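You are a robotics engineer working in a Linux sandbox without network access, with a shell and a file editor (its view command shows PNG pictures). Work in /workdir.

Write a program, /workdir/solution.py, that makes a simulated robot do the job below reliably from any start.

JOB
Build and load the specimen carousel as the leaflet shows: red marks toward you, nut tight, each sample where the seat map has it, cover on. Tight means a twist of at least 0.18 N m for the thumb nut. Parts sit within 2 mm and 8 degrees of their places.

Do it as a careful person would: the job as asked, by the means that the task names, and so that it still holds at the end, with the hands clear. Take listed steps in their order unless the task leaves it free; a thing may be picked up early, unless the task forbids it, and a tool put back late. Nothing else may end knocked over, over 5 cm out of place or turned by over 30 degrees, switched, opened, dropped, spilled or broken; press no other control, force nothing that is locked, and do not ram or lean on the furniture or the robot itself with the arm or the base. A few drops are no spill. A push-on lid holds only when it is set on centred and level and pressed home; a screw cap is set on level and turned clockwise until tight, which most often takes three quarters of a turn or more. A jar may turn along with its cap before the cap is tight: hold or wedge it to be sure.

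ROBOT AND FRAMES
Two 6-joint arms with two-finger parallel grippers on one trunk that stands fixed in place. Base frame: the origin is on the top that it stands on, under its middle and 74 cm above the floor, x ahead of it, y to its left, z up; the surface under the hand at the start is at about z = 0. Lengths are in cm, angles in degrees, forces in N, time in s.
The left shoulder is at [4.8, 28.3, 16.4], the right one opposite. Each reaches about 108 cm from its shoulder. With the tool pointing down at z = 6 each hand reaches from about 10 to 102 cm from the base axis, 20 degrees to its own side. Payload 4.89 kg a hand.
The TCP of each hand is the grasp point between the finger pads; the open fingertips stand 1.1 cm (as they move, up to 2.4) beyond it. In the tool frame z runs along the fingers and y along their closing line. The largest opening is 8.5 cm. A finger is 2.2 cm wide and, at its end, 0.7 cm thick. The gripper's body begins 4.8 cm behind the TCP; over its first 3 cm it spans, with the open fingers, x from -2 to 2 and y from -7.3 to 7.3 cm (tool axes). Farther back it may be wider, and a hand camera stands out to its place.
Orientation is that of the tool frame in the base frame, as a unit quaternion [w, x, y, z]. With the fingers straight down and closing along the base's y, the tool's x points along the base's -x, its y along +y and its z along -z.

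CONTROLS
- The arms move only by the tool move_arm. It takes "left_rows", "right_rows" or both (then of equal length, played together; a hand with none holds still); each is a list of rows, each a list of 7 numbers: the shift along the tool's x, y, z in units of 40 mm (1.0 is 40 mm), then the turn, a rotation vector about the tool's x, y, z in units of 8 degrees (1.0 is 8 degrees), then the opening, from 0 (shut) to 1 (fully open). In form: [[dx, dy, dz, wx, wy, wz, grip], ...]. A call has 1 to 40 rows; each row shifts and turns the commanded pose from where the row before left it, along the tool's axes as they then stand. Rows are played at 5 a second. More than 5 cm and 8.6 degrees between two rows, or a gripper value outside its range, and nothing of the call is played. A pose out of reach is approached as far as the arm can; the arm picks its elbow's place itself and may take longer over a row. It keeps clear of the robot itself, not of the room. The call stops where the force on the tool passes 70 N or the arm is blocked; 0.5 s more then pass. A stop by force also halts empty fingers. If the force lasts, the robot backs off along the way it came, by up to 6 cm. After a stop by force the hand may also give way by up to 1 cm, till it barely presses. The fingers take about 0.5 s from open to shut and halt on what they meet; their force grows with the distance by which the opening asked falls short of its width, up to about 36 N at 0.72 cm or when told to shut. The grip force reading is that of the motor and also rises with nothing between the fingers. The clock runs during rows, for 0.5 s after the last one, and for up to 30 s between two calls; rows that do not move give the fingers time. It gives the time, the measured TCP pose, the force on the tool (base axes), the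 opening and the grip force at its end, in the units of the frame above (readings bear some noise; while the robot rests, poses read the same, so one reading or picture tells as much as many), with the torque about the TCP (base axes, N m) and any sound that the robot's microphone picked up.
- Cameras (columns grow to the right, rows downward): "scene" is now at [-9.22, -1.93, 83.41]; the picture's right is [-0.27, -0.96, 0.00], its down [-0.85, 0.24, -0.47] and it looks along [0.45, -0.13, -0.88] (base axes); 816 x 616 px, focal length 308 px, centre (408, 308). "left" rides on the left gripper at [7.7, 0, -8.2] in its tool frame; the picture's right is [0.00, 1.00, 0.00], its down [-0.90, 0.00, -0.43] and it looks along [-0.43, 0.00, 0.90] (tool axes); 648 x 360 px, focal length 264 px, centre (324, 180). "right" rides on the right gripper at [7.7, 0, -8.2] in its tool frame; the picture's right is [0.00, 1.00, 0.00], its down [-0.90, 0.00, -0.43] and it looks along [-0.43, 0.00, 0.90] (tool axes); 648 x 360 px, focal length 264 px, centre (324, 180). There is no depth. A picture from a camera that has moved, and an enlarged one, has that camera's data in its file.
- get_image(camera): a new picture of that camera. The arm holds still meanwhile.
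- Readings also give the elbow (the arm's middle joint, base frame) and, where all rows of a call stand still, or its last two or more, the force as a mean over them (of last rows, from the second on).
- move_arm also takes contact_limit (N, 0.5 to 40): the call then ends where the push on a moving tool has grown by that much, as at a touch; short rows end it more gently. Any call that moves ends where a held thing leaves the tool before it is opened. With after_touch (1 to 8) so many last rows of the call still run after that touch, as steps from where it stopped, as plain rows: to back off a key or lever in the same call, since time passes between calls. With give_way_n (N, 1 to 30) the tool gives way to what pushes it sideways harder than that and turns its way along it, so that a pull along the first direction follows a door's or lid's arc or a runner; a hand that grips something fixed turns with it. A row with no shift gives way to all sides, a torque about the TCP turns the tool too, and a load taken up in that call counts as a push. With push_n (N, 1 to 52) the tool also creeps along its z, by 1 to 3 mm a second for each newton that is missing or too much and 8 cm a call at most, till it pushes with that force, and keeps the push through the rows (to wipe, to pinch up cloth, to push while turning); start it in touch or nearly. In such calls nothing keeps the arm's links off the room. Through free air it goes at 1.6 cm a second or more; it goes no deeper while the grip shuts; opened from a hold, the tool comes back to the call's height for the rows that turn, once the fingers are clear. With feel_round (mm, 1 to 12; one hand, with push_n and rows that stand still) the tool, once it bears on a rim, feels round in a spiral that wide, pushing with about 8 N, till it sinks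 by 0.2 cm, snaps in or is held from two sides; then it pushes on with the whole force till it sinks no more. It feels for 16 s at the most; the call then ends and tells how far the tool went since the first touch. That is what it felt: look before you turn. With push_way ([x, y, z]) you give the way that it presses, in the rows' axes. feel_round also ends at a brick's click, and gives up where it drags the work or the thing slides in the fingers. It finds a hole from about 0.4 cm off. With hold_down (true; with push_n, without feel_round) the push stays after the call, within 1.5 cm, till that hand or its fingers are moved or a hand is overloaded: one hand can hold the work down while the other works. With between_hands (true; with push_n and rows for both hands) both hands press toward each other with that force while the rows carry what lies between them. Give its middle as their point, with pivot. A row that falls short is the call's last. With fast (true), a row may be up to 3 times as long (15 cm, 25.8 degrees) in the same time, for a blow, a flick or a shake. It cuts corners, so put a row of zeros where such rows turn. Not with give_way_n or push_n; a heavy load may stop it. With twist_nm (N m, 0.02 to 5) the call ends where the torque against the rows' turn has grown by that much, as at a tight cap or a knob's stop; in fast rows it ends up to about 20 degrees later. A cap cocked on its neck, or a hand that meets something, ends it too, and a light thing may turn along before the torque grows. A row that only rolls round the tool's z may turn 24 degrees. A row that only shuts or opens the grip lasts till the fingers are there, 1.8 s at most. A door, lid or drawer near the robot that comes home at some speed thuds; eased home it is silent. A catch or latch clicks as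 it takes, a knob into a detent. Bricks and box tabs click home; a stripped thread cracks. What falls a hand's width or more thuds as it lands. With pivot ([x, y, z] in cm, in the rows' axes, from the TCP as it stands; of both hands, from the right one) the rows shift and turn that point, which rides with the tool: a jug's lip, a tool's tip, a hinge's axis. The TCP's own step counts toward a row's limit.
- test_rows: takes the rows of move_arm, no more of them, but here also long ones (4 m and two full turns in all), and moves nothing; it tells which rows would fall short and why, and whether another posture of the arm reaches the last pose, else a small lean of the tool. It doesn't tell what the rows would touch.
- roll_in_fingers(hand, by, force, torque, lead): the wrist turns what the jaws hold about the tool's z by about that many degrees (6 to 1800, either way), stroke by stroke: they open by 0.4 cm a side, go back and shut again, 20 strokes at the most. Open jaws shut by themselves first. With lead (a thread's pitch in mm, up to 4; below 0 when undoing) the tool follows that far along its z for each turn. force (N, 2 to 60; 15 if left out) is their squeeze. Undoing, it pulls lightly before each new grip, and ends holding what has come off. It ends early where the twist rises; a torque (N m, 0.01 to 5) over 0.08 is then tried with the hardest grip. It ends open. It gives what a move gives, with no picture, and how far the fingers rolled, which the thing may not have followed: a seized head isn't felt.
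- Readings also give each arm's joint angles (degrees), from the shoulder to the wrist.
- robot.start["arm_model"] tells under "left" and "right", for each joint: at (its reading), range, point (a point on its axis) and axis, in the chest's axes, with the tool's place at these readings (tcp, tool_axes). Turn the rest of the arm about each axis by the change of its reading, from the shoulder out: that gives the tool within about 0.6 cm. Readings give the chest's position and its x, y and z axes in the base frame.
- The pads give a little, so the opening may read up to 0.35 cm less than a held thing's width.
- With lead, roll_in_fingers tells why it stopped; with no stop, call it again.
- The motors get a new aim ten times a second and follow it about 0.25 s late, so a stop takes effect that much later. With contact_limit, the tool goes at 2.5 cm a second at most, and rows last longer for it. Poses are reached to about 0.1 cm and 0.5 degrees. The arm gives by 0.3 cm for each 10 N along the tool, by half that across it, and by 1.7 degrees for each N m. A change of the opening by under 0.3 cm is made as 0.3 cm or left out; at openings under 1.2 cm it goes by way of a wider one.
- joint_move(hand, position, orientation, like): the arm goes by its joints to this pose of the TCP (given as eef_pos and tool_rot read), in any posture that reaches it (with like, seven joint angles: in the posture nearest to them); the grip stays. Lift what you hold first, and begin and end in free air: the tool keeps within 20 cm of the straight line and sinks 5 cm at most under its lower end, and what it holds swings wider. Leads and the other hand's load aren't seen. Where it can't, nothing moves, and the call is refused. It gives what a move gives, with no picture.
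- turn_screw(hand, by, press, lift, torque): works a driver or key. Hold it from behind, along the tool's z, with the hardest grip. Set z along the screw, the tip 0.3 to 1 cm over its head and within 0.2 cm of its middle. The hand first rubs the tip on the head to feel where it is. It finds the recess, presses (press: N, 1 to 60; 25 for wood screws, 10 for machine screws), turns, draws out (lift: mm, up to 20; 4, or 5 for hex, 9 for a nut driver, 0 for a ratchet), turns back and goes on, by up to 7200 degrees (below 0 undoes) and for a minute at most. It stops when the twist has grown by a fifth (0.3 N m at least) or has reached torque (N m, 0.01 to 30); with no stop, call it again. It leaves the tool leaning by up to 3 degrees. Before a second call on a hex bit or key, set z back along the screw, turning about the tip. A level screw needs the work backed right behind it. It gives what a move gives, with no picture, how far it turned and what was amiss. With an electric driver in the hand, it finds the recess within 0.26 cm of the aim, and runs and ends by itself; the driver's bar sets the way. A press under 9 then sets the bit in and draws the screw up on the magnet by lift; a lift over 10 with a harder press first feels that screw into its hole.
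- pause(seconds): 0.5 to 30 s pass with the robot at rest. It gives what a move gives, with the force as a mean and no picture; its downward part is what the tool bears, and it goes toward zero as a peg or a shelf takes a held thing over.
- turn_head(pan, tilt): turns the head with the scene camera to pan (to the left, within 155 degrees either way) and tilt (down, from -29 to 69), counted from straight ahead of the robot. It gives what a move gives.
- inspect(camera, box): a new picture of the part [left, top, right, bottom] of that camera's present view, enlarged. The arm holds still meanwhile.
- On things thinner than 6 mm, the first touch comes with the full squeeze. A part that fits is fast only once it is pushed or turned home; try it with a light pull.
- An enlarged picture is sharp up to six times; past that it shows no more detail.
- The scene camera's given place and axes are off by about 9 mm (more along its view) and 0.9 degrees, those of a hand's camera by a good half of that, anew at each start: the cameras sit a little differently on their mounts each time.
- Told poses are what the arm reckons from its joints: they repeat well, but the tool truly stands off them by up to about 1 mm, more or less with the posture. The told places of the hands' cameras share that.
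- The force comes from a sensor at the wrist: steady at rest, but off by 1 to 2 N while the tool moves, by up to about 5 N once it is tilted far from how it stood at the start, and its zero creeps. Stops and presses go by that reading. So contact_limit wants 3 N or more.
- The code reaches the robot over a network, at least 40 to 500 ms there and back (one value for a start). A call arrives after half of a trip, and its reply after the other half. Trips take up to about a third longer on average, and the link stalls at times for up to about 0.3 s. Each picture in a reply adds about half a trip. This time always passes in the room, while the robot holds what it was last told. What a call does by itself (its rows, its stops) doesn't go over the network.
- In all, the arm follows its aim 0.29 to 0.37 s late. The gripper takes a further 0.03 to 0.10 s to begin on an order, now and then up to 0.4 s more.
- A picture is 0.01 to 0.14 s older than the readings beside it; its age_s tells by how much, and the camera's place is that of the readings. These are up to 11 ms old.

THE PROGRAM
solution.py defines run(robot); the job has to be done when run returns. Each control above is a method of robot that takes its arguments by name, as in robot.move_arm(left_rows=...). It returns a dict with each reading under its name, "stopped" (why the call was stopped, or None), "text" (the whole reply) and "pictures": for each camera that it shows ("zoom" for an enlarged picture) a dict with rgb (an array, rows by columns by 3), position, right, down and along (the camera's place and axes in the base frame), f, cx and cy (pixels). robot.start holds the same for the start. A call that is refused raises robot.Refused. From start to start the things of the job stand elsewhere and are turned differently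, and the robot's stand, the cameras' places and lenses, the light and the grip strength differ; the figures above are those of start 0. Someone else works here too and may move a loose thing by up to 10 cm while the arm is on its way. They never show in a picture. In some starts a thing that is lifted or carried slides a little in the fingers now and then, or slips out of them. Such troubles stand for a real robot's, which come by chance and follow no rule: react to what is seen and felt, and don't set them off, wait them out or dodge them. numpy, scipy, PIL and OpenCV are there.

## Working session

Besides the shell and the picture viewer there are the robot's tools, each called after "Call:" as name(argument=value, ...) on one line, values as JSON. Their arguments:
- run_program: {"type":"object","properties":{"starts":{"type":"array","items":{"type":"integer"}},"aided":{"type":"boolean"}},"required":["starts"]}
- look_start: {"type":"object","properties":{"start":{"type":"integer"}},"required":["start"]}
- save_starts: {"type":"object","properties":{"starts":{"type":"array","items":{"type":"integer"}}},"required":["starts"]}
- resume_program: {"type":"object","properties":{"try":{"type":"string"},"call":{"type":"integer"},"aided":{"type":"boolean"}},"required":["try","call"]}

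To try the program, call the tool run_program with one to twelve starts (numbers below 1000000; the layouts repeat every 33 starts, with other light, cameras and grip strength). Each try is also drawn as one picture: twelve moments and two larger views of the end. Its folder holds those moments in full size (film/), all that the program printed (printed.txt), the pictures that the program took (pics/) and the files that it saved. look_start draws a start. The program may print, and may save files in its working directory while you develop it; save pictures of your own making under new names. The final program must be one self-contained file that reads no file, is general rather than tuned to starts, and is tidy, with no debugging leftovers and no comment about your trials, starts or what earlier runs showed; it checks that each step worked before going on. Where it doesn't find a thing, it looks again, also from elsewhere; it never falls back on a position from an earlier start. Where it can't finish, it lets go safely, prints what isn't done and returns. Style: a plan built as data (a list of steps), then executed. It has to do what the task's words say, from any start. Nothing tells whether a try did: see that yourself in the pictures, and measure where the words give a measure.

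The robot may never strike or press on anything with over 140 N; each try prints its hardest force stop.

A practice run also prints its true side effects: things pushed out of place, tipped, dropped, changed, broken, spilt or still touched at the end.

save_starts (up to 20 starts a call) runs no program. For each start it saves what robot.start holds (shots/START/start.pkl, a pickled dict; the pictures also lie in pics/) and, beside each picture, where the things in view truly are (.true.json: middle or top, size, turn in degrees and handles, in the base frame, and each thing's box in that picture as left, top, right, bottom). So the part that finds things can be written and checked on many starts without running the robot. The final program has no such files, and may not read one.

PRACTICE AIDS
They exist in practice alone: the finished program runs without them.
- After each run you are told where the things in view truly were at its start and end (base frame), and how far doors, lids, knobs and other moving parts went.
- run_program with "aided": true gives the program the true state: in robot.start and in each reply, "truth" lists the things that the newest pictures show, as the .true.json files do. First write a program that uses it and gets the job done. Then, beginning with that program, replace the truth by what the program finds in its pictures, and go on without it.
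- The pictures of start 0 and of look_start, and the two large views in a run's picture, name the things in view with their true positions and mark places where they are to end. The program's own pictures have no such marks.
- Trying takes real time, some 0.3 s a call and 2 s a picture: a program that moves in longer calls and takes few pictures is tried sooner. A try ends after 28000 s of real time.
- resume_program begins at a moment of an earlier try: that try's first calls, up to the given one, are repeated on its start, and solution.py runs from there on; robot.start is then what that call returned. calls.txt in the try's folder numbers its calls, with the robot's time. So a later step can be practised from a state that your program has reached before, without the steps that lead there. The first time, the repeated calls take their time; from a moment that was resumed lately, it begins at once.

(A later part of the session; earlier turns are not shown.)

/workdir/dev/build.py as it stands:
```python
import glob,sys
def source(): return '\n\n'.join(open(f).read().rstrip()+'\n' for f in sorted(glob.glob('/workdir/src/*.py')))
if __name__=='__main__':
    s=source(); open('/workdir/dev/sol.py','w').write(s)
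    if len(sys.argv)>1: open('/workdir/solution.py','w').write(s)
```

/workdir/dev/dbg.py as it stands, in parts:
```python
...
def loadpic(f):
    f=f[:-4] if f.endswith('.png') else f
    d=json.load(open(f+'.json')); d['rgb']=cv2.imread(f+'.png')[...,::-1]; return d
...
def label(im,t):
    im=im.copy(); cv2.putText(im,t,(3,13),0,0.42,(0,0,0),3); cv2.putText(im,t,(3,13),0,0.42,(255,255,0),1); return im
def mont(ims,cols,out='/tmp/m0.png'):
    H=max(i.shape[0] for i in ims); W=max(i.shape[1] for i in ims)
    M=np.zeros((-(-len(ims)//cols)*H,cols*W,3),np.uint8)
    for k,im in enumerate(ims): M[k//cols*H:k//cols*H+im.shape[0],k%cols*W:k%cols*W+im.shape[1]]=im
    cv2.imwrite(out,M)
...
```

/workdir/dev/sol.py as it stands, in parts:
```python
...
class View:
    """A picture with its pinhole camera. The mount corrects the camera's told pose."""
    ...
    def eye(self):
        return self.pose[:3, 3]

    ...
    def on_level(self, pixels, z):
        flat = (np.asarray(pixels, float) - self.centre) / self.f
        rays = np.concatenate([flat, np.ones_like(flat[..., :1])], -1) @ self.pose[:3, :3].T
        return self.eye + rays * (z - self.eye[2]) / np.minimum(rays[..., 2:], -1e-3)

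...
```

Call:
run_program(starts=[77,78,79,80,81,82,83,84,85,87,88,89])

```text
start 77: the program ran to its end; ended at 904 s after 434 calls; force stops 1, the hardest at 70 N; side effects: none; picture: runs/059_start77/film.png
truly, at the start (base frame, cm): stage shuttle middle [29.9, -26.7, 2.8], turned -127.0 degrees; height sleeve middle [40.0, -26.2, 0.6], turned 125.0 degrees; stub turret middle [8.9, -21.6, 1.0], turned -75.0 degrees; beam current cup middle [37.7, 19.1, 1.0], turned 104.0 degrees; garnet sample middle [2.5, 11.5, 1.0], turned 142.0 degrees; alumina sample middle [11.0, -8.0, 1.0], turned -134.0 degrees; malachite sample middle [33.6, 21.2, 1.0], turned -169.0 degrees; sulphur sample middle [15.4, -2.2, 1.0], turned 112.0 degrees; graphite sample middle [36.5, -9.1, 1.0], turned -176.0 degrees; rhodonite sample middle [10.9, 8.8, 1.0], turned 126.0 degrees; azurite sample middle [29.2, -9.8, 2.0], turned -56.0 degrees; carnelian sample middle [28.7, 26.6, 1.0], turned -143.0 degrees; fluorite sample middle [18.3, 3.4, 1.0], turned 76.0 degrees; dust cover middle [39.6, 2.2, 2.7], turned 1.0 degrees; thumb nut middle [43.2, -8.4, 0.6], turned -32.0 degrees; leaflet middle [57.4, -19.5, 13.3], turned -90.0 degrees
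truly, at the end (base frame, cm): stage shuttle middle [25.5, -9.5, 6.3], turned -90.0 degrees; height sleeve middle [25.5, -9.5, 5.5], turned 51.0 degrees; stub turret middle [25.5, -9.5, 7.1], turned -89.0 degrees; beam current cup middle [21.2, -9.6, 7.2], turned 105.0 degrees; garnet sample middle [22.0, -12.1, 7.2], turned 147.0 degrees; alumina sample middle [24.2, -13.6, 7.2], turned -88.0 degrees; malachite sample middle [26.9, -13.6, 7.2], turned 179.0 degrees; sulphur sample middle [29.0, -12.0, 7.2], turned -160.0 degrees; graphite sample middle [29.8, -9.5, 7.2], turned 126.0 degrees; rhodonite sample middle [29.0, -7.0, 7.2], turned -179.0 degrees; azurite sample middle [26.7, -5.4, 7.2], turned -17.0 degrees; carnelian sample middle [24.1, -5.4, 7.2], turned -91.0 degrees; fluorite sample middle [22.0, -7.0, 7.2], turned -148.0 degrees; dust cover middle [25.6, -9.5, 9.0], turned 1.0 degrees; thumb nut middle [25.5, -9.5, 8.7], turned -56.0 degrees; stub storage block middle [26.5, 12.0, 0.8], turned -90.0 degrees
Done: find the stand
Done: find the parts
Done: loosen jammed samples
Done: clear the stand
Done: put the shuttle on the dowels
Done: put the sleeve on the post
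Done: put the turret on the post
Done: screw the thumb nut tight
Done: put the beam current cup in seat 1
Done: put the garnet in seat 2
Done: put the alumina in seat 3
Done: put the malachite in seat 4
Done: put the sulphur in seat 5
Done: put the graphite in seat 6
Done: put the rhodonite in seat 7
Done: put the azurite in seat 8
Done: put the carnelian in seat 9
Done: put the fluorite in seat 10
Done: check the seats
Done: put the cover on
Done: take the hands clear

start 78: the program ran to its end; ended at 812 s after 398 calls; force stops 0; side effects: none; picture: runs/059_start78/film.png
truly, at the start (base frame, cm): stage shuttle middle [23.3, -26.0, 2.8], turned 22.0 degrees; stub turret middle [32.8, -44.6, 1.0], turned -30.0 degrees; beam current cup middle [39.4, -3.4, 1.0], turned -172.0 degrees; garnet sample middle [25.2, -4.6, 2.0], turned 15.0 degrees; alumina sample middle [39.9, -19.3, 1.0], turned -96.0 degrees; sulphur sample middle [41.1, 18.8, 1.0], turned 19.0 degrees; rhodonite sample middle [32.5, -19.1, 1.0], turned 15.0 degrees; azurite sample middle [44.4, -22.3, 1.0], turned 112.0 degrees; carnelian sample middle [32.4, 31.6, 1.0], turned 47.0 degrees; fluorite sample middle [36.1, 22.5, 1.0], turned 142.0 degrees; dust cover middle [40.0, 7.5, 2.7], turned -90.0 degrees; thumb nut middle [36.2, -9.3, 0.6], turned 19.0 degrees; seat map middle [55.9, 21.0, 12.8], turned -90.0 degrees; leaflet middle [57.4, -19.5, 13.3], turned -90.0 degrees; leaflet middle [78.6, -9.5, 13.3], turned 90.0 degrees; stub storage block middle [26.5, 12.0, 0.8], turned -90.0 degrees
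truly, at the end (base frame, cm): stage shuttle middle [25.5, -9.5, 6.3], turned -90.0 degrees; height sleeve middle [25.5, -9.5, 5.5], turned -47.0 degrees; stub turret middle [25.5, -9.5, 7.1], turned -91.0 degrees; beam current cup middle [21.2, -9.4, 7.2], turned 172.0 degrees; garnet sample middle [22.0, -12.0, 7.2], turned 89.0 degrees; alumina sample middle [24.1, -13.6, 7.2], turned -65.0 degrees; malachite sample middle [26.8, -13.6, 7.2], turned -92.0 degrees; sulphur sample middle [28.9, -12.1, 7.2], turned -19.0 degrees; graphite sample middle [29.8, -9.6, 7.2], turned -49.0 degrees; rhodonite sample middle [29.0, -7.0, 7.2], turned 0.0 degrees; azurite sample middle [26.9, -5.4, 7.2], turned 54.0 degrees; carnelian sample middle [24.2, -5.4, 7.2], turned -3.0 degrees; fluorite sample middle [22.1, -6.9, 7.2], turned 150.0 degrees; dust cover middle [25.5, -9.5, 9.0], turned -91.0 degrees; thumb nut middle [25.5, -9.5, 8.7], turned -17.0 degrees; stub storage block middle [26.6, 11.9, 0.8], turned -89.0 degrees
Done: find the stand
Done: find the parts
Done: loosen jammed samples
Done: clear the stand
Done: put the shuttle on the dowels
Done: put the sleeve on the post
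Done: put the turret on the post
Done: screw the thumb nut tight
Done: put the beam current cup in seat 1
Done: put the garnet in seat 2
Done: put the alumina in seat 3
Done: put the malachite in seat 4
Done: put the sulphur in seat 5
Done: put the graphite in seat 6
Done: put the rhodonite in seat 7
Done: put the azurite in seat 8
Done: put the carnelian in seat 9
Done: put the fluorite in seat 10
Done: check the seats
Done: put the cover on
Done: take the hands clear

start 79: the program ran to its end; ended at 888 s after 467 calls; force stops 0; side effects: none; picture: runs/059_start79/film.png
truly, at the start (base frame, cm): stage shuttle middle [59.6, 23.5, 2.8], turned -4.0 degrees; height sleeve middle [57.4, -7.9, 0.6], turned 160.0 degrees; stub turret middle [78.8, 37.6, 1.0], turned -171.0 degrees; beam current cup middle [83.2, 4.6, 1.0], turned 17.0 degrees; garnet sample middle [58.6, 8.5, 1.0], turned 94.0 degrees; alumina sample middle [58.7, 2.0, 1.0], turned -23.0 degrees; malachite sample middle [83.4, -28.2, 1.0], turned 52.0 degrees; sulphur sample middle [93.0, -13.4, 1.0], turned -34.0 degrees; graphite sample middle [72.3, 20.1, 1.0], turned -150.0 degrees; rhodonite sample middle [89.2, -30.0, 1.0], turned -66.0 degrees; azurite sample middle [84.6, 11.4, 1.0], turned -74.0 degrees; carnelian sample middle [93.9, -4.2, 1.0], turned 147.0 degrees; fluorite sample middle [66.9, 8.2, 1.0], turned -121.0 degrees; dust cover middle [59.8, -30.4, 2.7], turned -87.0 degrees; thumb nut middle [87.9, -1.3, 0.6], turned -23.0 degrees; leaflet middle [44.0, 14.7, 13.3], turned 87.0 degrees
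truly, at the end (base frame, cm): stage shuttle middle [74.5, 4.5, 6.3], turned 90.0 degrees; stub turret middle [74.5, 4.5, 7.1], turned 90.0 degrees; beam current cup middle [78.8, 4.5, 7.2], turned 20.0 degrees; garnet sample middle [78.0, 7.1, 7.2], turned 152.0 degrees; alumina sample middle [75.8, 8.6, 7.2], turned 23.0 degrees; malachite sample middle [73.2, 8.6, 7.2], turned -2.0 degrees; sulphur sample middle [71.0, 7.1, 7.2], turned -56.0 degrees; graphite sample middle [70.2, 4.5, 7.2], turned 135.0 degrees; rhodonite sample middle [71.0, 2.0, 7.2], turned 0.0 degrees; azurite sample middle [73.2, 0.4, 7.2], turned -127.0 degrees; carnelian sample middle [75.8, 0.5, 7.2], turned 89.0 degrees; fluorite sample middle [78.0, 2.0, 7.2], turned -151.0 degrees; dust cover middle [74.5, 4.6, 9.0], turned -27.0 degrees; thumb nut middle [74.5, 4.5, 8.7], turned -26.0 degrees; stub storage block middle [73.6, -17.0, 0.8], turned 90.0 degrees; leaflet middle [44.0, 14.7, 13.3], turned 87.0 degrees
truly, parts that move: curing box door turns from 0 (shut) to 110 (open) degrees: 0 at the start, 0 to 0 on the way, 0 at the end
Done: find the stand
Done: find the parts
Done: loosen jammed samples
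Done: clear the stand
Setback: the shuttle isn't where it was
Done: put the shuttle on the dowels
Done: put the sleeve on the post
Done: put the turret on the post
Done: screw the thumb nut tight
Setback: the fingers shut to 1.5 cm on the beam current cup
Setback: the fingers shut to 1.5 cm on the beam current cup
Setback: the beam current cup isn't where it was
Setback: the fingers shut to 1.5 cm on the beam current cup
Done: put the beam current cup in seat 1
Done: put the garnet in seat 2
Done: put the alumina in seat 3
Done: put the malachite in seat 4
Done: put the sulphur in seat 5
Done: put the graphite in seat 6
Done: put the rhodonite in seat 7
Done: put the azurite in seat 8
Done: put the carnelian in seat 9
Done: put the fluorite in seat 10
Done: check the seats
Done: put the cover on
Done: take the hands clear

start 80: the program ran to its end; ended at 1108 s after 489 calls; force stops 0; side effects: none; picture: runs/059_start80/film.png
truly, at the start (base frame, cm): stage shuttle middle [34.1, -5.3, 2.8], turned 72.0 degrees; height sleeve middle [7.8, -6.7, 0.6], turned 143.0 degrees; stub turret middle [5.7, -27.4, 1.0], turned -173.0 degrees; beam current cup middle [31.7, 5.5, 1.0], turned -101.0 degrees; garnet sample middle [30.5, -14.2, 1.0], turned -150.0 degrees; alumina sample middle [6.8, 11.7, 1.0], turned 2.0 degrees; malachite sample middle [5.3, 6.3, 1.0], turned -96.0 degrees; graphite sample middle [16.1, -17.3, 1.0], turned 24.0 degrees; rhodonite sample middle [13.2, 16.4, 1.0], turned -26.0 degrees; azurite sample middle [28.5, 0.3, 1.0], turned -87.0 degrees; carnelian sample middle [21.6, -5.1, 2.0], turned -47.0 degrees; dust cover middle [36.5, 15.9, 2.7], turned 91.0 degrees; thumb nut middle [19.4, -29.9, 0.6], turned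 31.0 degrees; leaflet middle [73.6, -9.5, 13.3], turned 90.0 degrees; leaflet middle [48.7, -23.2, 13.3], turned -90.0 degrees; seat map middle [53.2, 20.1, 12.8], turned -89.0 degrees
truly, at the end (base frame, cm): stage shuttle middle [20.5, -9.5, 6.3], turned -91.0 degrees; stub turret middle [20.5, -9.5, 7.1], turned -90.0 degrees; beam current cup middle [16.2, -9.5, 7.2], turned -131.0 degrees; garnet sample middle [17.0, -12.0, 7.2], turned -90.0 degrees; alumina sample middle [19.2, -13.6, 7.2], turned -74.0 degrees; malachite sample middle [21.8, -13.6, 7.2], turned 0.0 degrees; sulphur sample middle [24.0, -12.0, 7.2], turned -16.0 degrees; graphite sample middle [24.8, -9.5, 7.2], turned 54.0 degrees; rhodonite sample middle [24.0, -6.9, 7.2], turned -89.0 degrees; azurite sample middle [21.8, -5.4, 7.2], turned -163.0 degrees; carnelian sample middle [19.1, -5.4, 7.2], turned -2.0 degrees; fluorite sample middle [17.0, -7.0, 7.2], turned 91.0 degrees; dust cover middle [20.5, -9.5, 9.0], turned 78.0 degrees; thumb nut middle [20.5, -9.5, 8.7], turned 26.0 degrees; stub storage block middle [21.5, 12.1, 0.8], turned -90.0 degrees; leaflet middle [48.7, -23.2, 13.3], turned -90.0 degrees
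Done: find the stand
Done: find the parts
Done: loosen jammed samples
Done: clear the stand
Setback: the shuttle isn't where it was
Done: put the shuttle on the dowels
Setback: the sleeve slipped out of the fingers
Done: put the sleeve on the post
Setback: the turret doesn't show in the fingers
Done: put the turret on the post
Done: screw the thumb nut tight
Done: put the beam current cup in seat 1
Setback: the garnet slipped out of the fingers
Done: put the garnet in seat 2
Done: put the alumina in seat 3
Done: put the malachite in seat 4
Done: put the sulphur in seat 5
Done: put the graphite in seat 6
Done: put the rhodonite in seat 7
Done: put the azurite in seat 8
Done: put the carnelian in seat 9
Done: put the fluorite in seat 10
Done: check the seats
Done: put the cover on
Done: take the hands clear

start 81: the program ran to its end; ended at 976 s after 428 calls; force stops 0; side effects: none; picture: runs/059_start81/film.png
truly, at the start (base frame, cm): stage shuttle middle [32.1, -8.3, 2.8], turned 40.0 degrees; height sleeve middle [21.1, -10.3, 0.6], turned -105.0 degrees; stub turret middle [16.8, -24.5, 1.0], turned -95.0 degrees; beam current cup middle [44.1, 9.9, 1.0], turned 134.0 degrees; garnet sample middle [37.2, 37.4, 1.0], turned -118.0 degrees; alumina sample middle [14.3, 3.1, 1.0], turned -23.0 degrees; malachite sample middle [13.7, 7.3, 1.0], turned -107.0 degrees; sulphur sample middle [38.3, 32.4, 1.0], turned -22.0 degrees; graphite sample middle [17.5, -14.9, 1.0], turned -19.0 degrees; rhodonite sample middle [16.7, 18.1, 1.0], turned 35.0 degrees; azurite sample middle [34.6, 2.0, 1.0], turned -32.0 degrees; carnelian sample middle [35.1, 9.5, 1.0], turned -132.0 degrees; fluorite sample middle [23.4, -4.8, 1.0], turned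 -111.0 degrees; dust cover middle [40.0, 22.5, 2.7], turned -90.0 degrees; thumb nut middle [30.4, -15.2, 0.6], turned 29.0 degrees; seat map middle [57.7, 34.5, 12.8], turned -90.0 degrees
truly, at the end (base frame, cm): stub turret middle [25.6, 5.5, 7.1], turned -90.0 degrees; beam current cup middle [21.3, 5.5, 7.2], turned 104.0 degrees; garnet sample middle [22.1, 3.0, 7.2], turned 90.0 degrees; alumina sample middle [24.2, 1.4, 7.2], turned 51.0 degrees; malachite sample middle [26.8, 1.4, 7.2], turned -88.0 degrees; sulphur sample middle [29.0, 3.0, 7.2], turned -89.0 degrees; graphite sample middle [29.9, 5.4, 7.2], turned 55.0 degrees; rhodonite sample middle [29.0, 8.0, 7.2], turned 91.0 degrees; azurite sample middle [26.9, 9.6, 7.2], turned 127.0 degrees; carnelian sample middle [24.2, 9.6, 7.2], turned -1.0 degrees; fluorite sample middle [22.1, 8.0, 7.2], turned -150.0 degrees; dust cover middle [25.6, 5.5, 9.0], turned -90.0 degrees; thumb nut middle [25.5, 5.5, 8.7], turned 34.0 degrees; stub storage block middle [26.5, 27.0, 0.8], turned -90.0 degrees; leaflet middle [57.7, -3.2, 13.3], turned -90.0 degrees; seat map middle [57.7, 34.5, 12.8], turned -90.0 degrees
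Done: find the stand
Done: find the parts
Done: loosen jammed samples
Done: clear the stand
Done: put the shuttle on the dowels
Done: put the sleeve on the post
Done: put the turret on the post
Done: screw the thumb nut tight
Done: put the beam current cup in seat 1
Done: put the garnet in seat 2
Done: put the alumina in seat 3
Done: put the malachite in seat 4
Done: put the sulphur in seat 5
Done: put the graphite in seat 6
Setback: the fingers shut to 0.0 cm on the rhodonite
Setback: the rhodonite isn't where it was
Done: put the rhodonite in seat 7
Done: put the azurite in seat 8
Done: put the carnelian in seat 9
Done: put the fluorite in seat 10
Done: check the seats
Done: put the cover on
Done: take the hands clear

start 82: the program ran to its end; ended at 922 s after 411 calls; force stops 0; side effects: none; picture: runs/059_start82/film.png
truly, at the start (base frame, cm): stage shuttle middle [13.3, -11.7, 2.8], turned -167.0 degrees; height sleeve middle [24.6, -14.4, 0.6], turned -105.0 degrees; stub turret middle [12.8, -25.9, 1.0], turned -119.0 degrees; beam current cup middle [2.1, 9.4, 1.0], turned 3.0 degrees; garnet sample middle [9.2, -4.6, 1.0], turned -2.0 degrees; alumina sample middle [27.6, -9.9, 1.0], turned -42.0 degrees; malachite sample middle [6.6, 8.0, 1.0], turned -164.0 degrees; sulphur sample middle [7.1, 13.0, 1.0], turned 140.0 degrees; graphite sample middle [30.7, -1.2, 1.0], turned -69.0 degrees; rhodonite sample middle [8.6, 17.4, 1.0], turned 17.0 degrees; azurite sample middle [38.6, 4.3, 1.0], turned -128.0 degrees; carnelian sample middle [30.8, 9.1, 1.0], turned 160.0 degrees; fluorite sample middle [31.8, 13.7, 1.0], turned -23.0 degrees; dust cover middle [34.7, 35.7, 2.7], turned 5.0 degrees; thumb nut middle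 [31.4, -7.3, 0.6], turned 29.0 degrees; leaflet middle [52.2, -12.6, 13.3], turned -89.0 degrees
truly, at the end (base frame, cm): stage shuttle middle [20.5, 0.5, 6.3], turned -91.0 degrees; height sleeve middle [20.5, 0.5, 5.5], turned -59.0 degrees; stub turret middle [20.5, 0.5, 7.1], turned -90.0 degrees; beam current cup middle [16.2, 0.5, 7.2], turned 31.0 degrees; garnet sample middle [17.0, -2.0, 7.2], turned -91.0 degrees; alumina sample middle [19.2, -3.6, 7.2], turned -116.0 degrees; malachite sample middle [21.8, -3.6, 7.2], turned -180.0 degrees; sulphur sample middle [24.0, -2.0, 7.2], turned 125.0 degrees; graphite sample middle [24.8, 0.5, 7.2], turned 8.0 degrees; rhodonite sample middle [23.9, 3.0, 7.2], turned -90.0 degrees; azurite sample middle [21.8, 4.6, 7.2], turned 55.0 degrees; carnelian sample middle [19.1, 4.6, 7.2], turned 89.0 degrees; fluorite sample middle [17.0, 3.0, 7.2], turned 30.0 degrees; dust cover middle [20.5, 0.4, 9.0], turned 5.0 degrees; thumb nut middle [20.5, 0.5, 8.7], turned 14.0 degrees; stub storage block middle [21.5, 22.0, 0.8], turned -90.0 degrees
Done: find the stand
Done: find the parts
Done: loosen jammed samples
Done: clear the stand
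Done: put the shuttle on the dowels
Setback: the fingers shut to 0.0 cm on the sleeve
Setback: the sleeve isn't where it was
Done: put the sleeve on the post
Done: put the turret on the post
Done: screw the thumb nut tight
Done: put the beam current cup in seat 1
Done: put the garnet in seat 2
Done: put the alumina in seat 3
Done: put the malachite in seat 4
Done: put the sulphur in seat 5
Done: put the graphite in seat 6
Done: put the rhodonite in seat 7
Done: put the azurite in seat 8
Done: put the carnelian in seat 9
Done: put the fluorite in seat 10
Done: check the seats
Done: put the cover on
Done: take the hands clear

start 83: the program ran to its end; ended at 973 s after 407 calls; force stops 0; side effects: none; picture: runs/059_start83/film.png
truly, at the start (base frame, cm): stage shuttle middle [38.4, -21.9, 2.8], turned -57.0 degrees; height sleeve middle [41.3, -11.6, 0.6], turned -99.0 degrees; stub turret middle [15.6, -23.2, 1.0], turned -12.0 degrees; beam current cup middle [26.1, 4.6, 2.0], turned 71.0 degrees; alumina sample middle [36.1, 5.3, 1.0], turned 175.0 degrees; malachite sample middle [13.6, 9.0, 1.0], turned -121.0 degrees; sulphur sample middle [33.8, 35.8, 1.0], turned 63.0 degrees; graphite sample middle [28.7, -21.9, 1.0], turned 104.0 degrees; rhodonite sample middle [19.1, 0.0, 1.0], turned 99.0 degrees; azurite sample middle [27.4, -8.9, 1.0], turned -176.0 degrees; carnelian sample middle [33.3, 0.0, 1.0], turned 123.0 degrees; fluorite sample middle [40.5, 8.0, 1.0], turned -130.0 degrees; dust cover middle [39.5, 21.2, 2.7], turned -173.0 degrees; thumb nut middle [27.5, -15.2, 0.6], turned -177.0 degrees; leaflet middle [57.5, -9.3, 13.3], turned -91.0 degrees; seat map middle [56.8, 26.4, 12.8], turned -87.0 degrees
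truly, at the end (base frame, cm): stage shuttle middle [25.5, 0.5, 6.3], turned -89.0 degrees; stub turret middle [25.5, 0.5, 7.1], turned -89.0 degrees; beam current cup middle [21.2, 0.5, 7.2], turned 57.0 degrees; garnet sample middle [22.1, -2.0, 7.2], turned 31.0 degrees; alumina sample middle [24.2, -3.6, 7.2], turned 132.0 degrees; malachite sample middle [26.9, -3.5, 7.2], turned -91.0 degrees; sulphur sample middle [29.0, -1.9, 7.2], turned 55.0 degrees; graphite sample middle [29.8, 0.6, 7.2], turned -167.0 degrees; rhodonite sample middle [28.9, 3.1, 7.2], turned 91.0 degrees; azurite sample middle [26.8, 4.6, 7.2], turned -159.0 degrees; carnelian sample middle [24.2, 4.6, 7.2], turned 179.0 degrees; fluorite sample middle [22.0, 3.0, 7.2], turned 151.0 degrees; dust cover middle [25.5, 0.6, 9.0], turned -172.0 degrees; thumb nut middle [25.5, 0.5, 8.7], turned -158.0 degrees; stub storage block middle [26.5, 22.0, 0.8], turned -90.0 degrees; leaflet middle [57.5, -9.3, 13.3], turned -91.0 degrees
Done: find the stand
Done: find the parts
Done: loosen jammed samples
Done: clear the stand
Done: put the shuttle on the dowels
Done: put the sleeve on the post
Done: put the turret on the post
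Done: screw the thumb nut tight
Done: put the beam current cup in seat 1
Done: put the garnet in seat 2
Done: put the alumina in seat 3
Done: put the malachite in seat 4
Done: put the sulphur in seat 5
Done: put the graphite in seat 6
Done: put the rhodonite in seat 7
Done: put the azurite in seat 8
Done: put the carnelian in seat 9
Done: put the fluorite in seat 10
Done: check the seats
Done: put the cover on
Done: take the hands clear

start 84: the program ran to its end; ended at 873 s after 403 calls; force stops 0; side effects: none; picture: runs/059_start84/film.png
truly, at the start (base frame, cm): stage shuttle middle [39.5, 5.8, 2.8], turned -105.0 degrees; height sleeve middle [15.6, -22.6, 0.6], turned 122.0 degrees; stub turret middle [31.0, -26.2, 1.0], turned -72.0 degrees; beam current cup middle [39.9, -2.1, 1.0], turned -121.0 degrees; garnet sample middle [34.8, -1.1, 1.0], turned 146.0 degrees; alumina sample middle [9.7, 8.2, 1.0], turned -20.0 degrees; malachite sample middle [52.8, 2.8, 1.0], turned 172.0 degrees; sulphur sample middle [10.8, 20.9, 1.0], turned 29.0 degrees; graphite sample middle [15.2, 6.7, 1.0], turned 132.0 degrees; rhodonite sample middle [15.1, -7.5, 1.0], turned -24.0 degrees; azurite sample middle [13.0, -15.1, 1.0], turned -102.0 degrees; carnelian sample middle [19.6, 16.2, 0.9], turned -70.0 degrees; fluorite sample middle [15.3, 16.0, 1.0], turned 153.0 degrees; dust cover middle [39.4, 24.3, 2.7], turned 179.0 degrees; thumb nut middle [35.1, -12.0, 0.6], turned -106.0 degrees; leaflet middle [56.3, -25.5, 13.3], turned -88.0 degrees
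truly, at the end (base frame, cm): stage shuttle middle [25.5, -9.5, 6.3], turned -90.0 degrees; height sleeve middle [25.5, -9.6, 5.5], turned 178.0 degrees; stub turret middle [25.5, -9.6, 7.1], turned -90.0 degrees; beam current cup middle [21.2, -9.6, 7.2], turned -134.0 degrees; garnet sample middle [22.1, -12.1, 7.2], turned 34.0 degrees; alumina sample middle [24.2, -13.7, 7.2], turned 11.0 degrees; malachite sample middle [26.9, -13.7, 7.2], turned 92.0 degrees; sulphur sample middle [29.0, -12.1, 7.2], turned 55.0 degrees; graphite sample middle [29.8, -9.5, 7.2], turned 132.0 degrees; rhodonite sample middle [29.0, -7.0, 7.2], turned -90.0 degrees; azurite sample middle [26.8, -5.5, 7.2], turned -16.0 degrees; carnelian sample middle [24.2, -5.5, 7.2], turned 1.0 degrees; fluorite sample middle [22.0, -7.1, 7.2], turned -150.0 degrees; dust cover middle [25.6, -9.5, 9.0], turned 164.0 degrees; thumb nut middle [25.5, -9.5, 8.7], turned -174.0 degrees; stub storage block middle [26.5, 12.0, 0.8], turned -90.0 degrees
Done: find the stand
Done: find the parts
Done: loosen jammed samples
Done: clear the stand
Done: put the shuttle on the dowels
Done: put the sleeve on the post
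Done: put the turret on the post
Done: screw the thumb nut tight
Done: put the beam current cup in seat 1
Done: put the garnet in seat 2
Done: put the alumina in seat 3
Done: put the malachite in seat 4
Done: put the sulphur in seat 5
Done: put the graphite in seat 6
Done: put the rhodonite in seat 7
Done: put the azurite in seat 8
Done: put the carnelian in seat 9
Done: put the fluorite in seat 10
Done: check the seats
Done: put the cover on
Done: take the hands clear

start 85: the program ran to its end; ended at 880 s after 379 calls; force stops 0; side effects: none; picture: runs/059_start85/film.png
truly, at the start (base frame, cm): stage shuttle middle [12.2, -12.6, 2.8], turned -151.0 degrees; height sleeve middle [15.5, -0.7, 0.6], turned 107.0 degrees; stub turret middle [24.2, -30.7, 1.0], turned 67.0 degrees; beam current cup middle [19.5, 32.2, 1.0], turned 104.0 degrees; garnet sample middle [29.2, -16.9, 1.0], turned 165.0 degrees; alumina sample middle [35.6, -14.5, 1.0], turned -39.0 degrees; malachite sample middle [15.5, 28.1, 1.0], turned 13.0 degrees; sulphur sample middle [32.1, 0.3, 1.0], turned -10.0 degrees; graphite sample middle [40.5, -8.3, 1.0], turned 156.0 degrees; rhodonite sample middle [18.3, 16.9, 1.0], turned -70.0 degrees; azurite sample middle [15.9, 9.5, 1.0], turned 14.0 degrees; carnelian sample middle [36.6, -3.3, 1.0], turned 169.0 degrees; fluorite sample middle [50.5, 6.8, 1.0], turned -20.0 degrees; dust cover middle [40.2, 19.9, 2.7], turned 0.0 degrees; thumb nut middle [38.0, -34.0, 0.6], turned -4.0 degrees; leaflet middle [55.4, -22.3, 13.3], turned -92.0 degrees
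truly, at the end (base frame, cm): stage shuttle middle [25.5, -4.5, 6.3], turned -89.0 degrees; stub turret middle [25.5, -4.5, 7.1], turned -90.0 degrees; beam current cup middle [21.2, -4.5, 7.2], turned 45.0 degrees; garnet sample middle [22.0, -7.0, 7.2], turned 151.0 degrees; alumina sample middle [24.1, -8.6, 7.2], turned 21.0 degrees; malachite sample middle [26.8, -8.6, 7.2], turned -92.0 degrees; sulphur sample middle [28.9, -7.0, 7.2], turned 56.0 degrees; graphite sample middle [29.8, -4.5, 7.2], turned -145.0 degrees; rhodonite sample middle [28.9, -2.0, 7.2], turned -89.0 degrees; azurite sample middle [26.8, -0.4, 7.2], turned -159.0 degrees; carnelian sample middle [24.1, -0.4, 7.2], turned 179.0 degrees; fluorite sample middle [22.0, -2.0, 7.2], turned -29.0 degrees; dust cover middle [25.4, -4.5, 9.0], turned 0.0 degrees; thumb nut middle [25.5, -4.5, 8.7], turned 0.0 degrees; stub storage block middle [26.5, 17.0, 0.8], turned -90.0 degrees; leaflet middle [55.4, -22.3, 13.3], turned -92.0 degrees
Done: find the stand
Done: find the parts
Done: loosen jammed samples
Done: clear the stand
Done: put the shuttle on the dowels
Done: put the sleeve on the post
Done: put the turret on the post
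Done: screw the thumb nut tight
Done: put the beam current cup in seat 1
Done: put the garnet in seat 2
Done: put the alumina in seat 3
Done: put the malachite in seat 4
Done: put the sulphur in seat 5
Done: put the graphite in seat 6
Done: put the rhodonite in seat 7
Done: put the azurite in seat 8
Done: put the carnelian in seat 9
Done: put the fluorite in seat 10
Done: check the seats
Done: put the cover on
Done: take the hands clear

start 87: the program ran to its end; ended at 831 s after 395 calls; force stops 0; side effects: none; picture: runs/059_start87/film.png
truly, at the start (base frame, cm): stage shuttle middle [12.7, -1.4, 2.8], turned 3.0 degrees; height sleeve middle [41.8, -1.0, 0.6], turned -55.0 degrees; stub turret middle [21.3, -28.4, 1.0], turned -154.0 degrees; garnet sample middle [18.1, 7.4, 1.0], turned -174.0 degrees; alumina sample middle [26.3, -9.5, 1.0], turned 156.0 degrees; malachite sample middle [10.5, 4.7, 1.0], turned 61.0 degrees; sulphur sample middle [42.6, -6.0, 1.0], turned 175.0 degrees; graphite sample middle [19.2, -12.7, 1.0], turned -177.0 degrees; rhodonite sample middle [34.6, -2.5, 1.0], turned 13.0 degrees; azurite sample middle [10.9, 16.1, 1.0], turned -58.0 degrees; carnelian sample middle [36.5, 8.0, 1.0], turned 24.0 degrees; fluorite sample middle [3.8, 12.7, 1.0], turned -161.0 degrees; dust cover middle [39.2, 18.5, 2.7], turned -94.0 degrees; thumb nut middle [36.5, -12.9, 0.6], turned -7.0 degrees; leaflet middle [57.4, -9.5, 13.3], turned -90.0 degrees; seat map middle [56.3, 28.8, 12.8], turned -90.0 degrees
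truly, at the end (base frame, cm): stage shuttle middle [25.5, 0.5, 6.3], turned -89.0 degrees; stub turret middle [25.5, 0.5, 7.1], turned -90.0 degrees; beam current cup middle [21.2, 0.5, 7.2], turned 28.0 degrees; garnet sample middle [22.0, -2.1, 7.2], turned 151.0 degrees; alumina sample middle [24.2, -3.6, 7.2], turned -159.0 degrees; malachite sample middle [26.8, -3.6, 7.2], turned -1.0 degrees; sulphur sample middle [29.0, -2.1, 7.2], turned -161.0 degrees; graphite sample middle [29.8, 0.5, 7.2], turned -119.0 degrees; rhodonite sample middle [29.0, 3.0, 7.2], turned 1.0 degrees; azurite sample middle [26.8, 4.6, 7.2], turned 126.0 degrees; carnelian sample middle [24.2, 4.6, 7.2], turned -2.0 degrees; fluorite sample middle [22.0, 3.0, 7.2], turned 150.0 degrees; dust cover middle [25.5, 0.5, 9.0], turned -124.0 degrees; thumb nut middle [25.5, 0.5, 8.7], turned -15.0 degrees; stub storage block middle [26.5, 22.0, 0.8], turned -90.0 degrees; leaflet middle [57.4, -9.5, 13.3], turned -90.0 degrees
Done: find the stand
Done: find the parts
Done: loosen jammed samples
Done: clear the stand
Done: put the shuttle on the dowels
Done: put the sleeve on the post
Done: put the turret on the post
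Done: screw the thumb nut tight
Done: put the beam current cup in seat 1
Done: put the garnet in seat 2
Done: put the alumina in seat 3
Done: put the malachite in seat 4
Done: put the sulphur in seat 5
Done: put the graphite in seat 6
Done: put the rhodonite in seat 7
Done: put the azurite in seat 8
Done: put the carnelian in seat 9
Done: put the fluorite in seat 10
Done: check the seats
Done: put the cover on
Done: take the hands clear

start 88: the program ran to its end; ended at 1666 s after 709 calls; force stops 0; side effects: none; picture: runs/059_start88/film.png
truly, at the start (base frame, cm): stage shuttle middle [11.3, -4.4, 2.8], turned 22.0 degrees; height sleeve middle [36.2, -23.6, 0.6], turned -77.0 degrees; stub turret middle [38.8, -5.1, 1.0], turned 96.0 degrees; beam current cup middle [12.6, 5.0, 1.0], turned 10.0 degrees; garnet sample middle [15.2, -19.4, 1.0], turned -143.0 degrees; alumina sample middle [13.0, 19.5, 1.0], turned -166.0 degrees; malachite sample middle [39.7, 25.5, 1.0], turned -67.0 degrees; graphite sample middle [29.7, -16.9, 1.0], turned -94.0 degrees; rhodonite sample middle [26.1, 35.9, 1.0], turned 69.0 degrees; azurite sample middle [11.0, 15.1, 1.0], turned -97.0 degrees; carnelian sample middle [27.6, 3.0, 0.9], turned -171.0 degrees; fluorite sample middle [21.2, -10.0, 2.0], turned 167.0 degrees; dust cover middle [40.0, 12.5, 2.7], turned -90.0 degrees; leaflet middle [57.4, -14.5, 13.3], turned -90.0 degrees; leaflet middle [78.6, -4.5, 13.3], turned 90.0 degrees; seat map middle [57.1, 21.3, 12.8], turned -85.0 degrees
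truly, at the end (base frame, cm): stage shuttle middle [25.5, -4.5, 6.3], turned -90.0 degrees; stub turret middle [25.5, -4.5, 7.1], turned -90.0 degrees; beam current cup middle [21.3, -4.6, 7.2], turned 11.0 degrees; garnet sample middle [22.1, -7.1, 7.2], turned -150.0 degrees; alumina sample middle [24.3, -8.6, 7.2], turned -164.0 degrees; malachite sample middle [26.9, -8.6, 7.2], turned -90.0 degrees; sulphur sample middle [29.0, -7.0, 7.2], turned 127.0 degrees; graphite sample middle [29.8, -4.5, 7.2], turned -140.0 degrees; rhodonite sample middle [29.0, -2.0, 7.2], turned 91.0 degrees; azurite sample middle [26.8, -0.5, 7.2], turned -90.0 degrees; carnelian sample middle [24.2, -0.5, 7.2], turned -87.0 degrees; fluorite sample middle [22.0, -2.1, 7.2], turned -149.0 degrees; dust cover middle [25.5, -4.6, 9.0], turned -94.0 degrees; thumb nut middle [25.5, -4.5, 8.7], turned 94.0 degrees; stub storage block middle [27.0, 16.0, 0.8], turned -89.0 degrees; leaflet middle [57.4, -14.5, 13.3], turned -90.0 degrees
Done: find the stand
Setback: not to be found: carnelian
Done: find the parts
Done: loosen jammed samples
Done: clear the stand
Done: put the shuttle on the dowels
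Done: put the sleeve on the post
Done: put the turret on the post
Done: screw the thumb nut tight
Done: put the beam current cup in seat 1
Setback: the fingers shut to 0.0 cm on the garnet
Setback: the garnet isn't where it was
Done: put the garnet in seat 2
Setback: the alumina slipped out of the fingers
Setback: the alumina slipped out of the fingers
Done: put the alumina in seat 3
Done: put the malachite in seat 4
Done: put the sulphur in seat 5
Done: put the graphite in seat 6
Done: put the rhodonite in seat 7
Setback: the azurite isn't where it was
Done: put the azurite in seat 8
Setback: the fingers met something on their way to the carnelian
Done: put the carnelian in seat 9
Done: put the fluorite in seat 10
Done: check the seats
Setback: the cover slipped out of the fingers
Done: put the cover on
Done: take the hands clear

start 89: the program ran to its end; ended at 714 s after 276 calls; force stops 0; side effects: none; picture: runs/059_start89/film.png
truly, at the start (base frame, cm): stage shuttle middle [23.2, -18.5, 2.8], turned 164.0 degrees; height sleeve middle [35.2, -0.3, 0.6], turned 142.0 degrees; stub turret middle [21.2, -38.6, 1.0], turned -180.0 degrees; beam current cup middle [31.1, -17.3, 1.0], turned 160.0 degrees; garnet sample middle [20.4, 32.8, 1.0], turned 36.0 degrees; alumina sample middle [39.5, -13.7, 1.0], turned -134.0 degrees; malachite sample middle [12.4, -3.2, 1.0], turned -145.0 degrees; sulphur sample middle [33.8, 16.8, 0.8], turned 120.0 degrees; graphite sample middle [37.3, -6.8, 1.0], turned -43.0 degrees; rhodonite sample middle [12.2, -9.9, 1.0], turned 33.0 degrees; azurite sample middle [21.1, -2.0, 2.0], turned 40.0 degrees; carnelian sample middle [21.9, 2.7, 0.8], turned 27.0 degrees; fluorite sample middle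 [11.4, 10.2, 1.0], turned 96.0 degrees; dust cover middle [41.1, 17.3, 2.7], turned 99.0 degrees; thumb nut middle [33.1, -22.2, 0.6], turned 178.0 degrees; seat map middle [58.7, 21.6, 12.8], turned -90.0 degrees
truly, at the end (base frame, cm): stub turret middle [25.5, -4.5, 7.1], turned -89.0 degrees; beam current cup middle [21.2, -4.5, 7.2], turned 176.0 degrees; garnet sample middle [31.1, -19.9, 0.9], turned 170.0 degrees; alumina sample middle [39.5, -13.7, 1.0], turned -134.0 degrees; malachite sample middle [12.4, -3.2, 1.0], turned -145.0 degrees; sulphur sample middle [33.8, 16.8, 0.8], turned 120.0 degrees; graphite sample middle [37.3, -6.8, 1.0], turned -43.0 degrees; rhodonite sample middle [12.2, -9.9, 1.0], turned 33.0 degrees; azurite sample middle [24.2, 8.1, 1.9], turned 40.0 degrees; carnelian sample middle [28.8, 8.1, 1.9], turned 30.0 degrees; fluorite sample middle [11.4, 10.2, 1.0], turned 96.0 degrees; dust cover middle [41.1, 17.3, 2.7], turned 99.0 degrees; thumb nut middle [25.5, -4.5, 8.7], turned 173.0 degrees; leaflet middle [55.2, -22.3, 13.3], turned -84.0 degrees
Done: find the stand
Done: find the parts
Done: loosen jammed samples
Done: clear the stand
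Done: put the shuttle on the dowels
Done: put the sleeve on the post
Done: put the turret on the post
Done: screw the thumb nut tight
Done: put the beam current cup in seat 1
Setback: the garnet isn't where it was
Setback: no clear way for the left arm
Setback: no camera can be brought to look there
Setback: no clear way for the left arm
Setback: no clear way for the left arm
Setback: no camera can be brought to look there
Setback: no clear way for the left arm
Setback: no clear way for the left arm
Setback: no camera can be brought to look there
Setback: the fingers met something on their way to the garnet
Setback: the garnet sits badly in the fingers
Setback: the garnet isn't where it was
Not done: put the garnet in seat 2; put the alumina in seat 3; put the malachite in seat 4; put the sulphur in seat 5; put the graphite in seat 6; put the rhodonite in seat 7; put the azurite in seat 8; put the carnelian in seat 9; put the fluorite in seat 10; check the seats; put the cover on; take the hands clear
```

View /workdir/runs/059_start89/film.png

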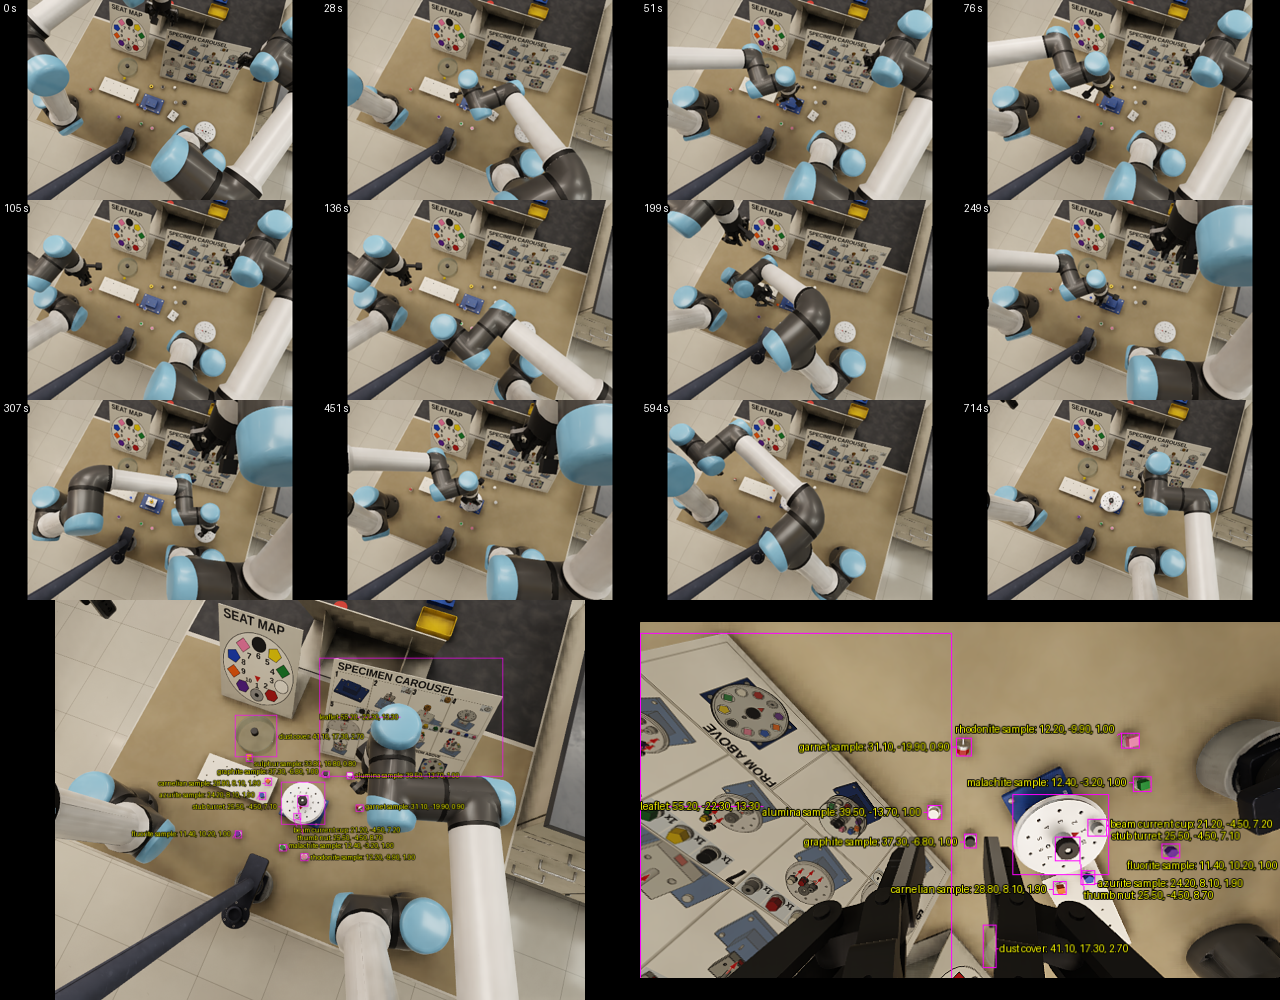

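```bash
cd /workdir; cd runs; head -c 600 059_start89/calls.txt; echo; grep -n -i "force\|stop" 059_start77/calls.txt | cut -c1-200 | head -10; ls 059_start89/pics | tail -4
```

```text
1 2.1 s move_arm
2 3.7 s move_arm
3 4.2 s test_rows
4 7.8 s move_arm
5 8.3 s test_rows
6 11.9 s move_arm
7 12.3 s get_image
8 12.9 s get_image
9 13.7 s inspect
10 14.2 s inspect
11 17.0 s test_rows
12 20.6 s move_arm
13 21.1 s inspect
14 22.4 s test_rows
15 28.4 s move_arm
16 28.8 s inspect
17 29.9 s test_rows
18 33.5 s move_arm
19 33.9 s inspect
20 34.6 s get_image
21 35.8 s test_rows
22 39.3 s move_arm
23 39.7 s test_rows
24 43.6 s move_arm
25 43.9 s inspect
26 45.1 s test_rows
27 51.1 s move_arm
28 51.5 s inspect
29 52.7 s test_rows
30 56.3 s move_arm
31 56.7 s inspect
32 57.5 s get_image
3
310_zoom.json
310_zoom.png
318_zoom.json
318_zoom.png
```

```bash
cd /workdir/runs/059_start89; awk '$2>505' calls.txt | awk '{printf "%s:%s:%s ", $1,$2,substr($4,1,4)}'; echo; cd /workdir/dev; cat > /tmp/p1.py <<'E'
import sys; sys.path.insert(0,'/workdir/dev')
from dbg import *
run=sys.argv[1]; fs=sorted(glob.glob(f'/workdir/runs/{run}/pics/*.png')); a,b=int(sys.argv[2]),int(sys.argv[3]); ims=[]
for f in fs:
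    n=int(os.path.basename(f)[:3])
    if a<=n<=b:
        d=loadpic(f); v=View(d); c=v.on_level(v.size/2,1.0)
        ims.append(label(cv2.resize(cv2.imread(f),(324,180),interpolation=cv2.INTER_AREA),f"{os.path.basename(f)[:-4]} eye {v.eye.round().astype(int)} at {c[:2].round().astype(int)}"))
print(len(ims)); mont(ims[:20],4)
E
ls /workdir/runs/059_start89/pics/*.png | tail -24 | xargs -n1 basename | tr '\n' ' '
```

```text
182:523.9:roll 183:525.5:move 184:525.9:insp 185:528.5:test 186:530.9:move 187:531.2:insp 188:535.3:move 189:538.4:move 190:539.8:move 191:541.8:move 192:542.5:test 193:545.7:move 194:546.1:insp 195:546.8:insp 196:548.7:move 197:550.1:move 198:552.3:move 199:553.7:move 200:555.1:move 201:556.7:move 202:557.1:insp 203:559.3:test 204:563.9:move 205:564.3:test 206:570.4:move 207:570.8:insp 208:575.9:move 209:578.5:move 210:579.6:test 211:580.0:test 212:580.5:test 213:580.9:test 214:581.4:test 215:581.8:test 216:582.5:test 217:586.7:move 218:587.1:get_ 219:588.3:insp 220:593.9:move 221:595.1:move 222:598.5:move 223:599.8:move 224:602.8:move 225:604.0:move 226:607.1:move 227:608.3:move 228:611.9:move 229:613.1:move 230:616.3:move 231:617.5:move 232:620.5:move 233:621.8:move 234:625.3:move 235:626.5:move 236:628.7:test 237:630.1:move 238:630.6:test 239:635.4:move 240:635.7:insp 241:639.7:move 242:642.7:move 243:644.2:move 244:646.2:move 245:646.8:test 246:651.3:move 247:654.0:move 248:655.4:move 249:657.0:move 250:658.8:test 251:662.6:move 252:663.0:insp 253:666.9:move 254:669.9:move 255:672.5:move 256:673.9:test 257:676.5:move 258:676.9:insp 259:680.7:move 260:683.7:move 261:685.1:move 262:687.2:move 263:687.8:test 264:693.2:move 265:693.6:insp 266:694.6:insp 267:695.8:test 268:698.9:move 269:701.7:move 270:703.0:move 271:704.6:move 272:706.8:test 273:708.6:move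 274:709.0:insp 275:712.0:test 276:714.0:move 
165_zoom.png 166_zoom.png 174_zoom.png 179_zoom.png 189_zoom.png 190_zoom.png 198_zoom.png 201_zoom.png 209_zoom.png 210_zoom.png 222_zoom.png 226_zoom.png 233_zoom.png 234_zoom.png 241_zoom.png 247_zoom.png 258_right.png 259_zoom.png 282_zoom.png 295_zoom.png 301_zoom.png 308_zoom.png 310_zoom.png 318_zoom.png 
```

```bash
cd /workdir/dev; export OMP_NUM_THREADS=1; python3 /tmp/p1.py 059_start89 247 320
```

```text
9
```

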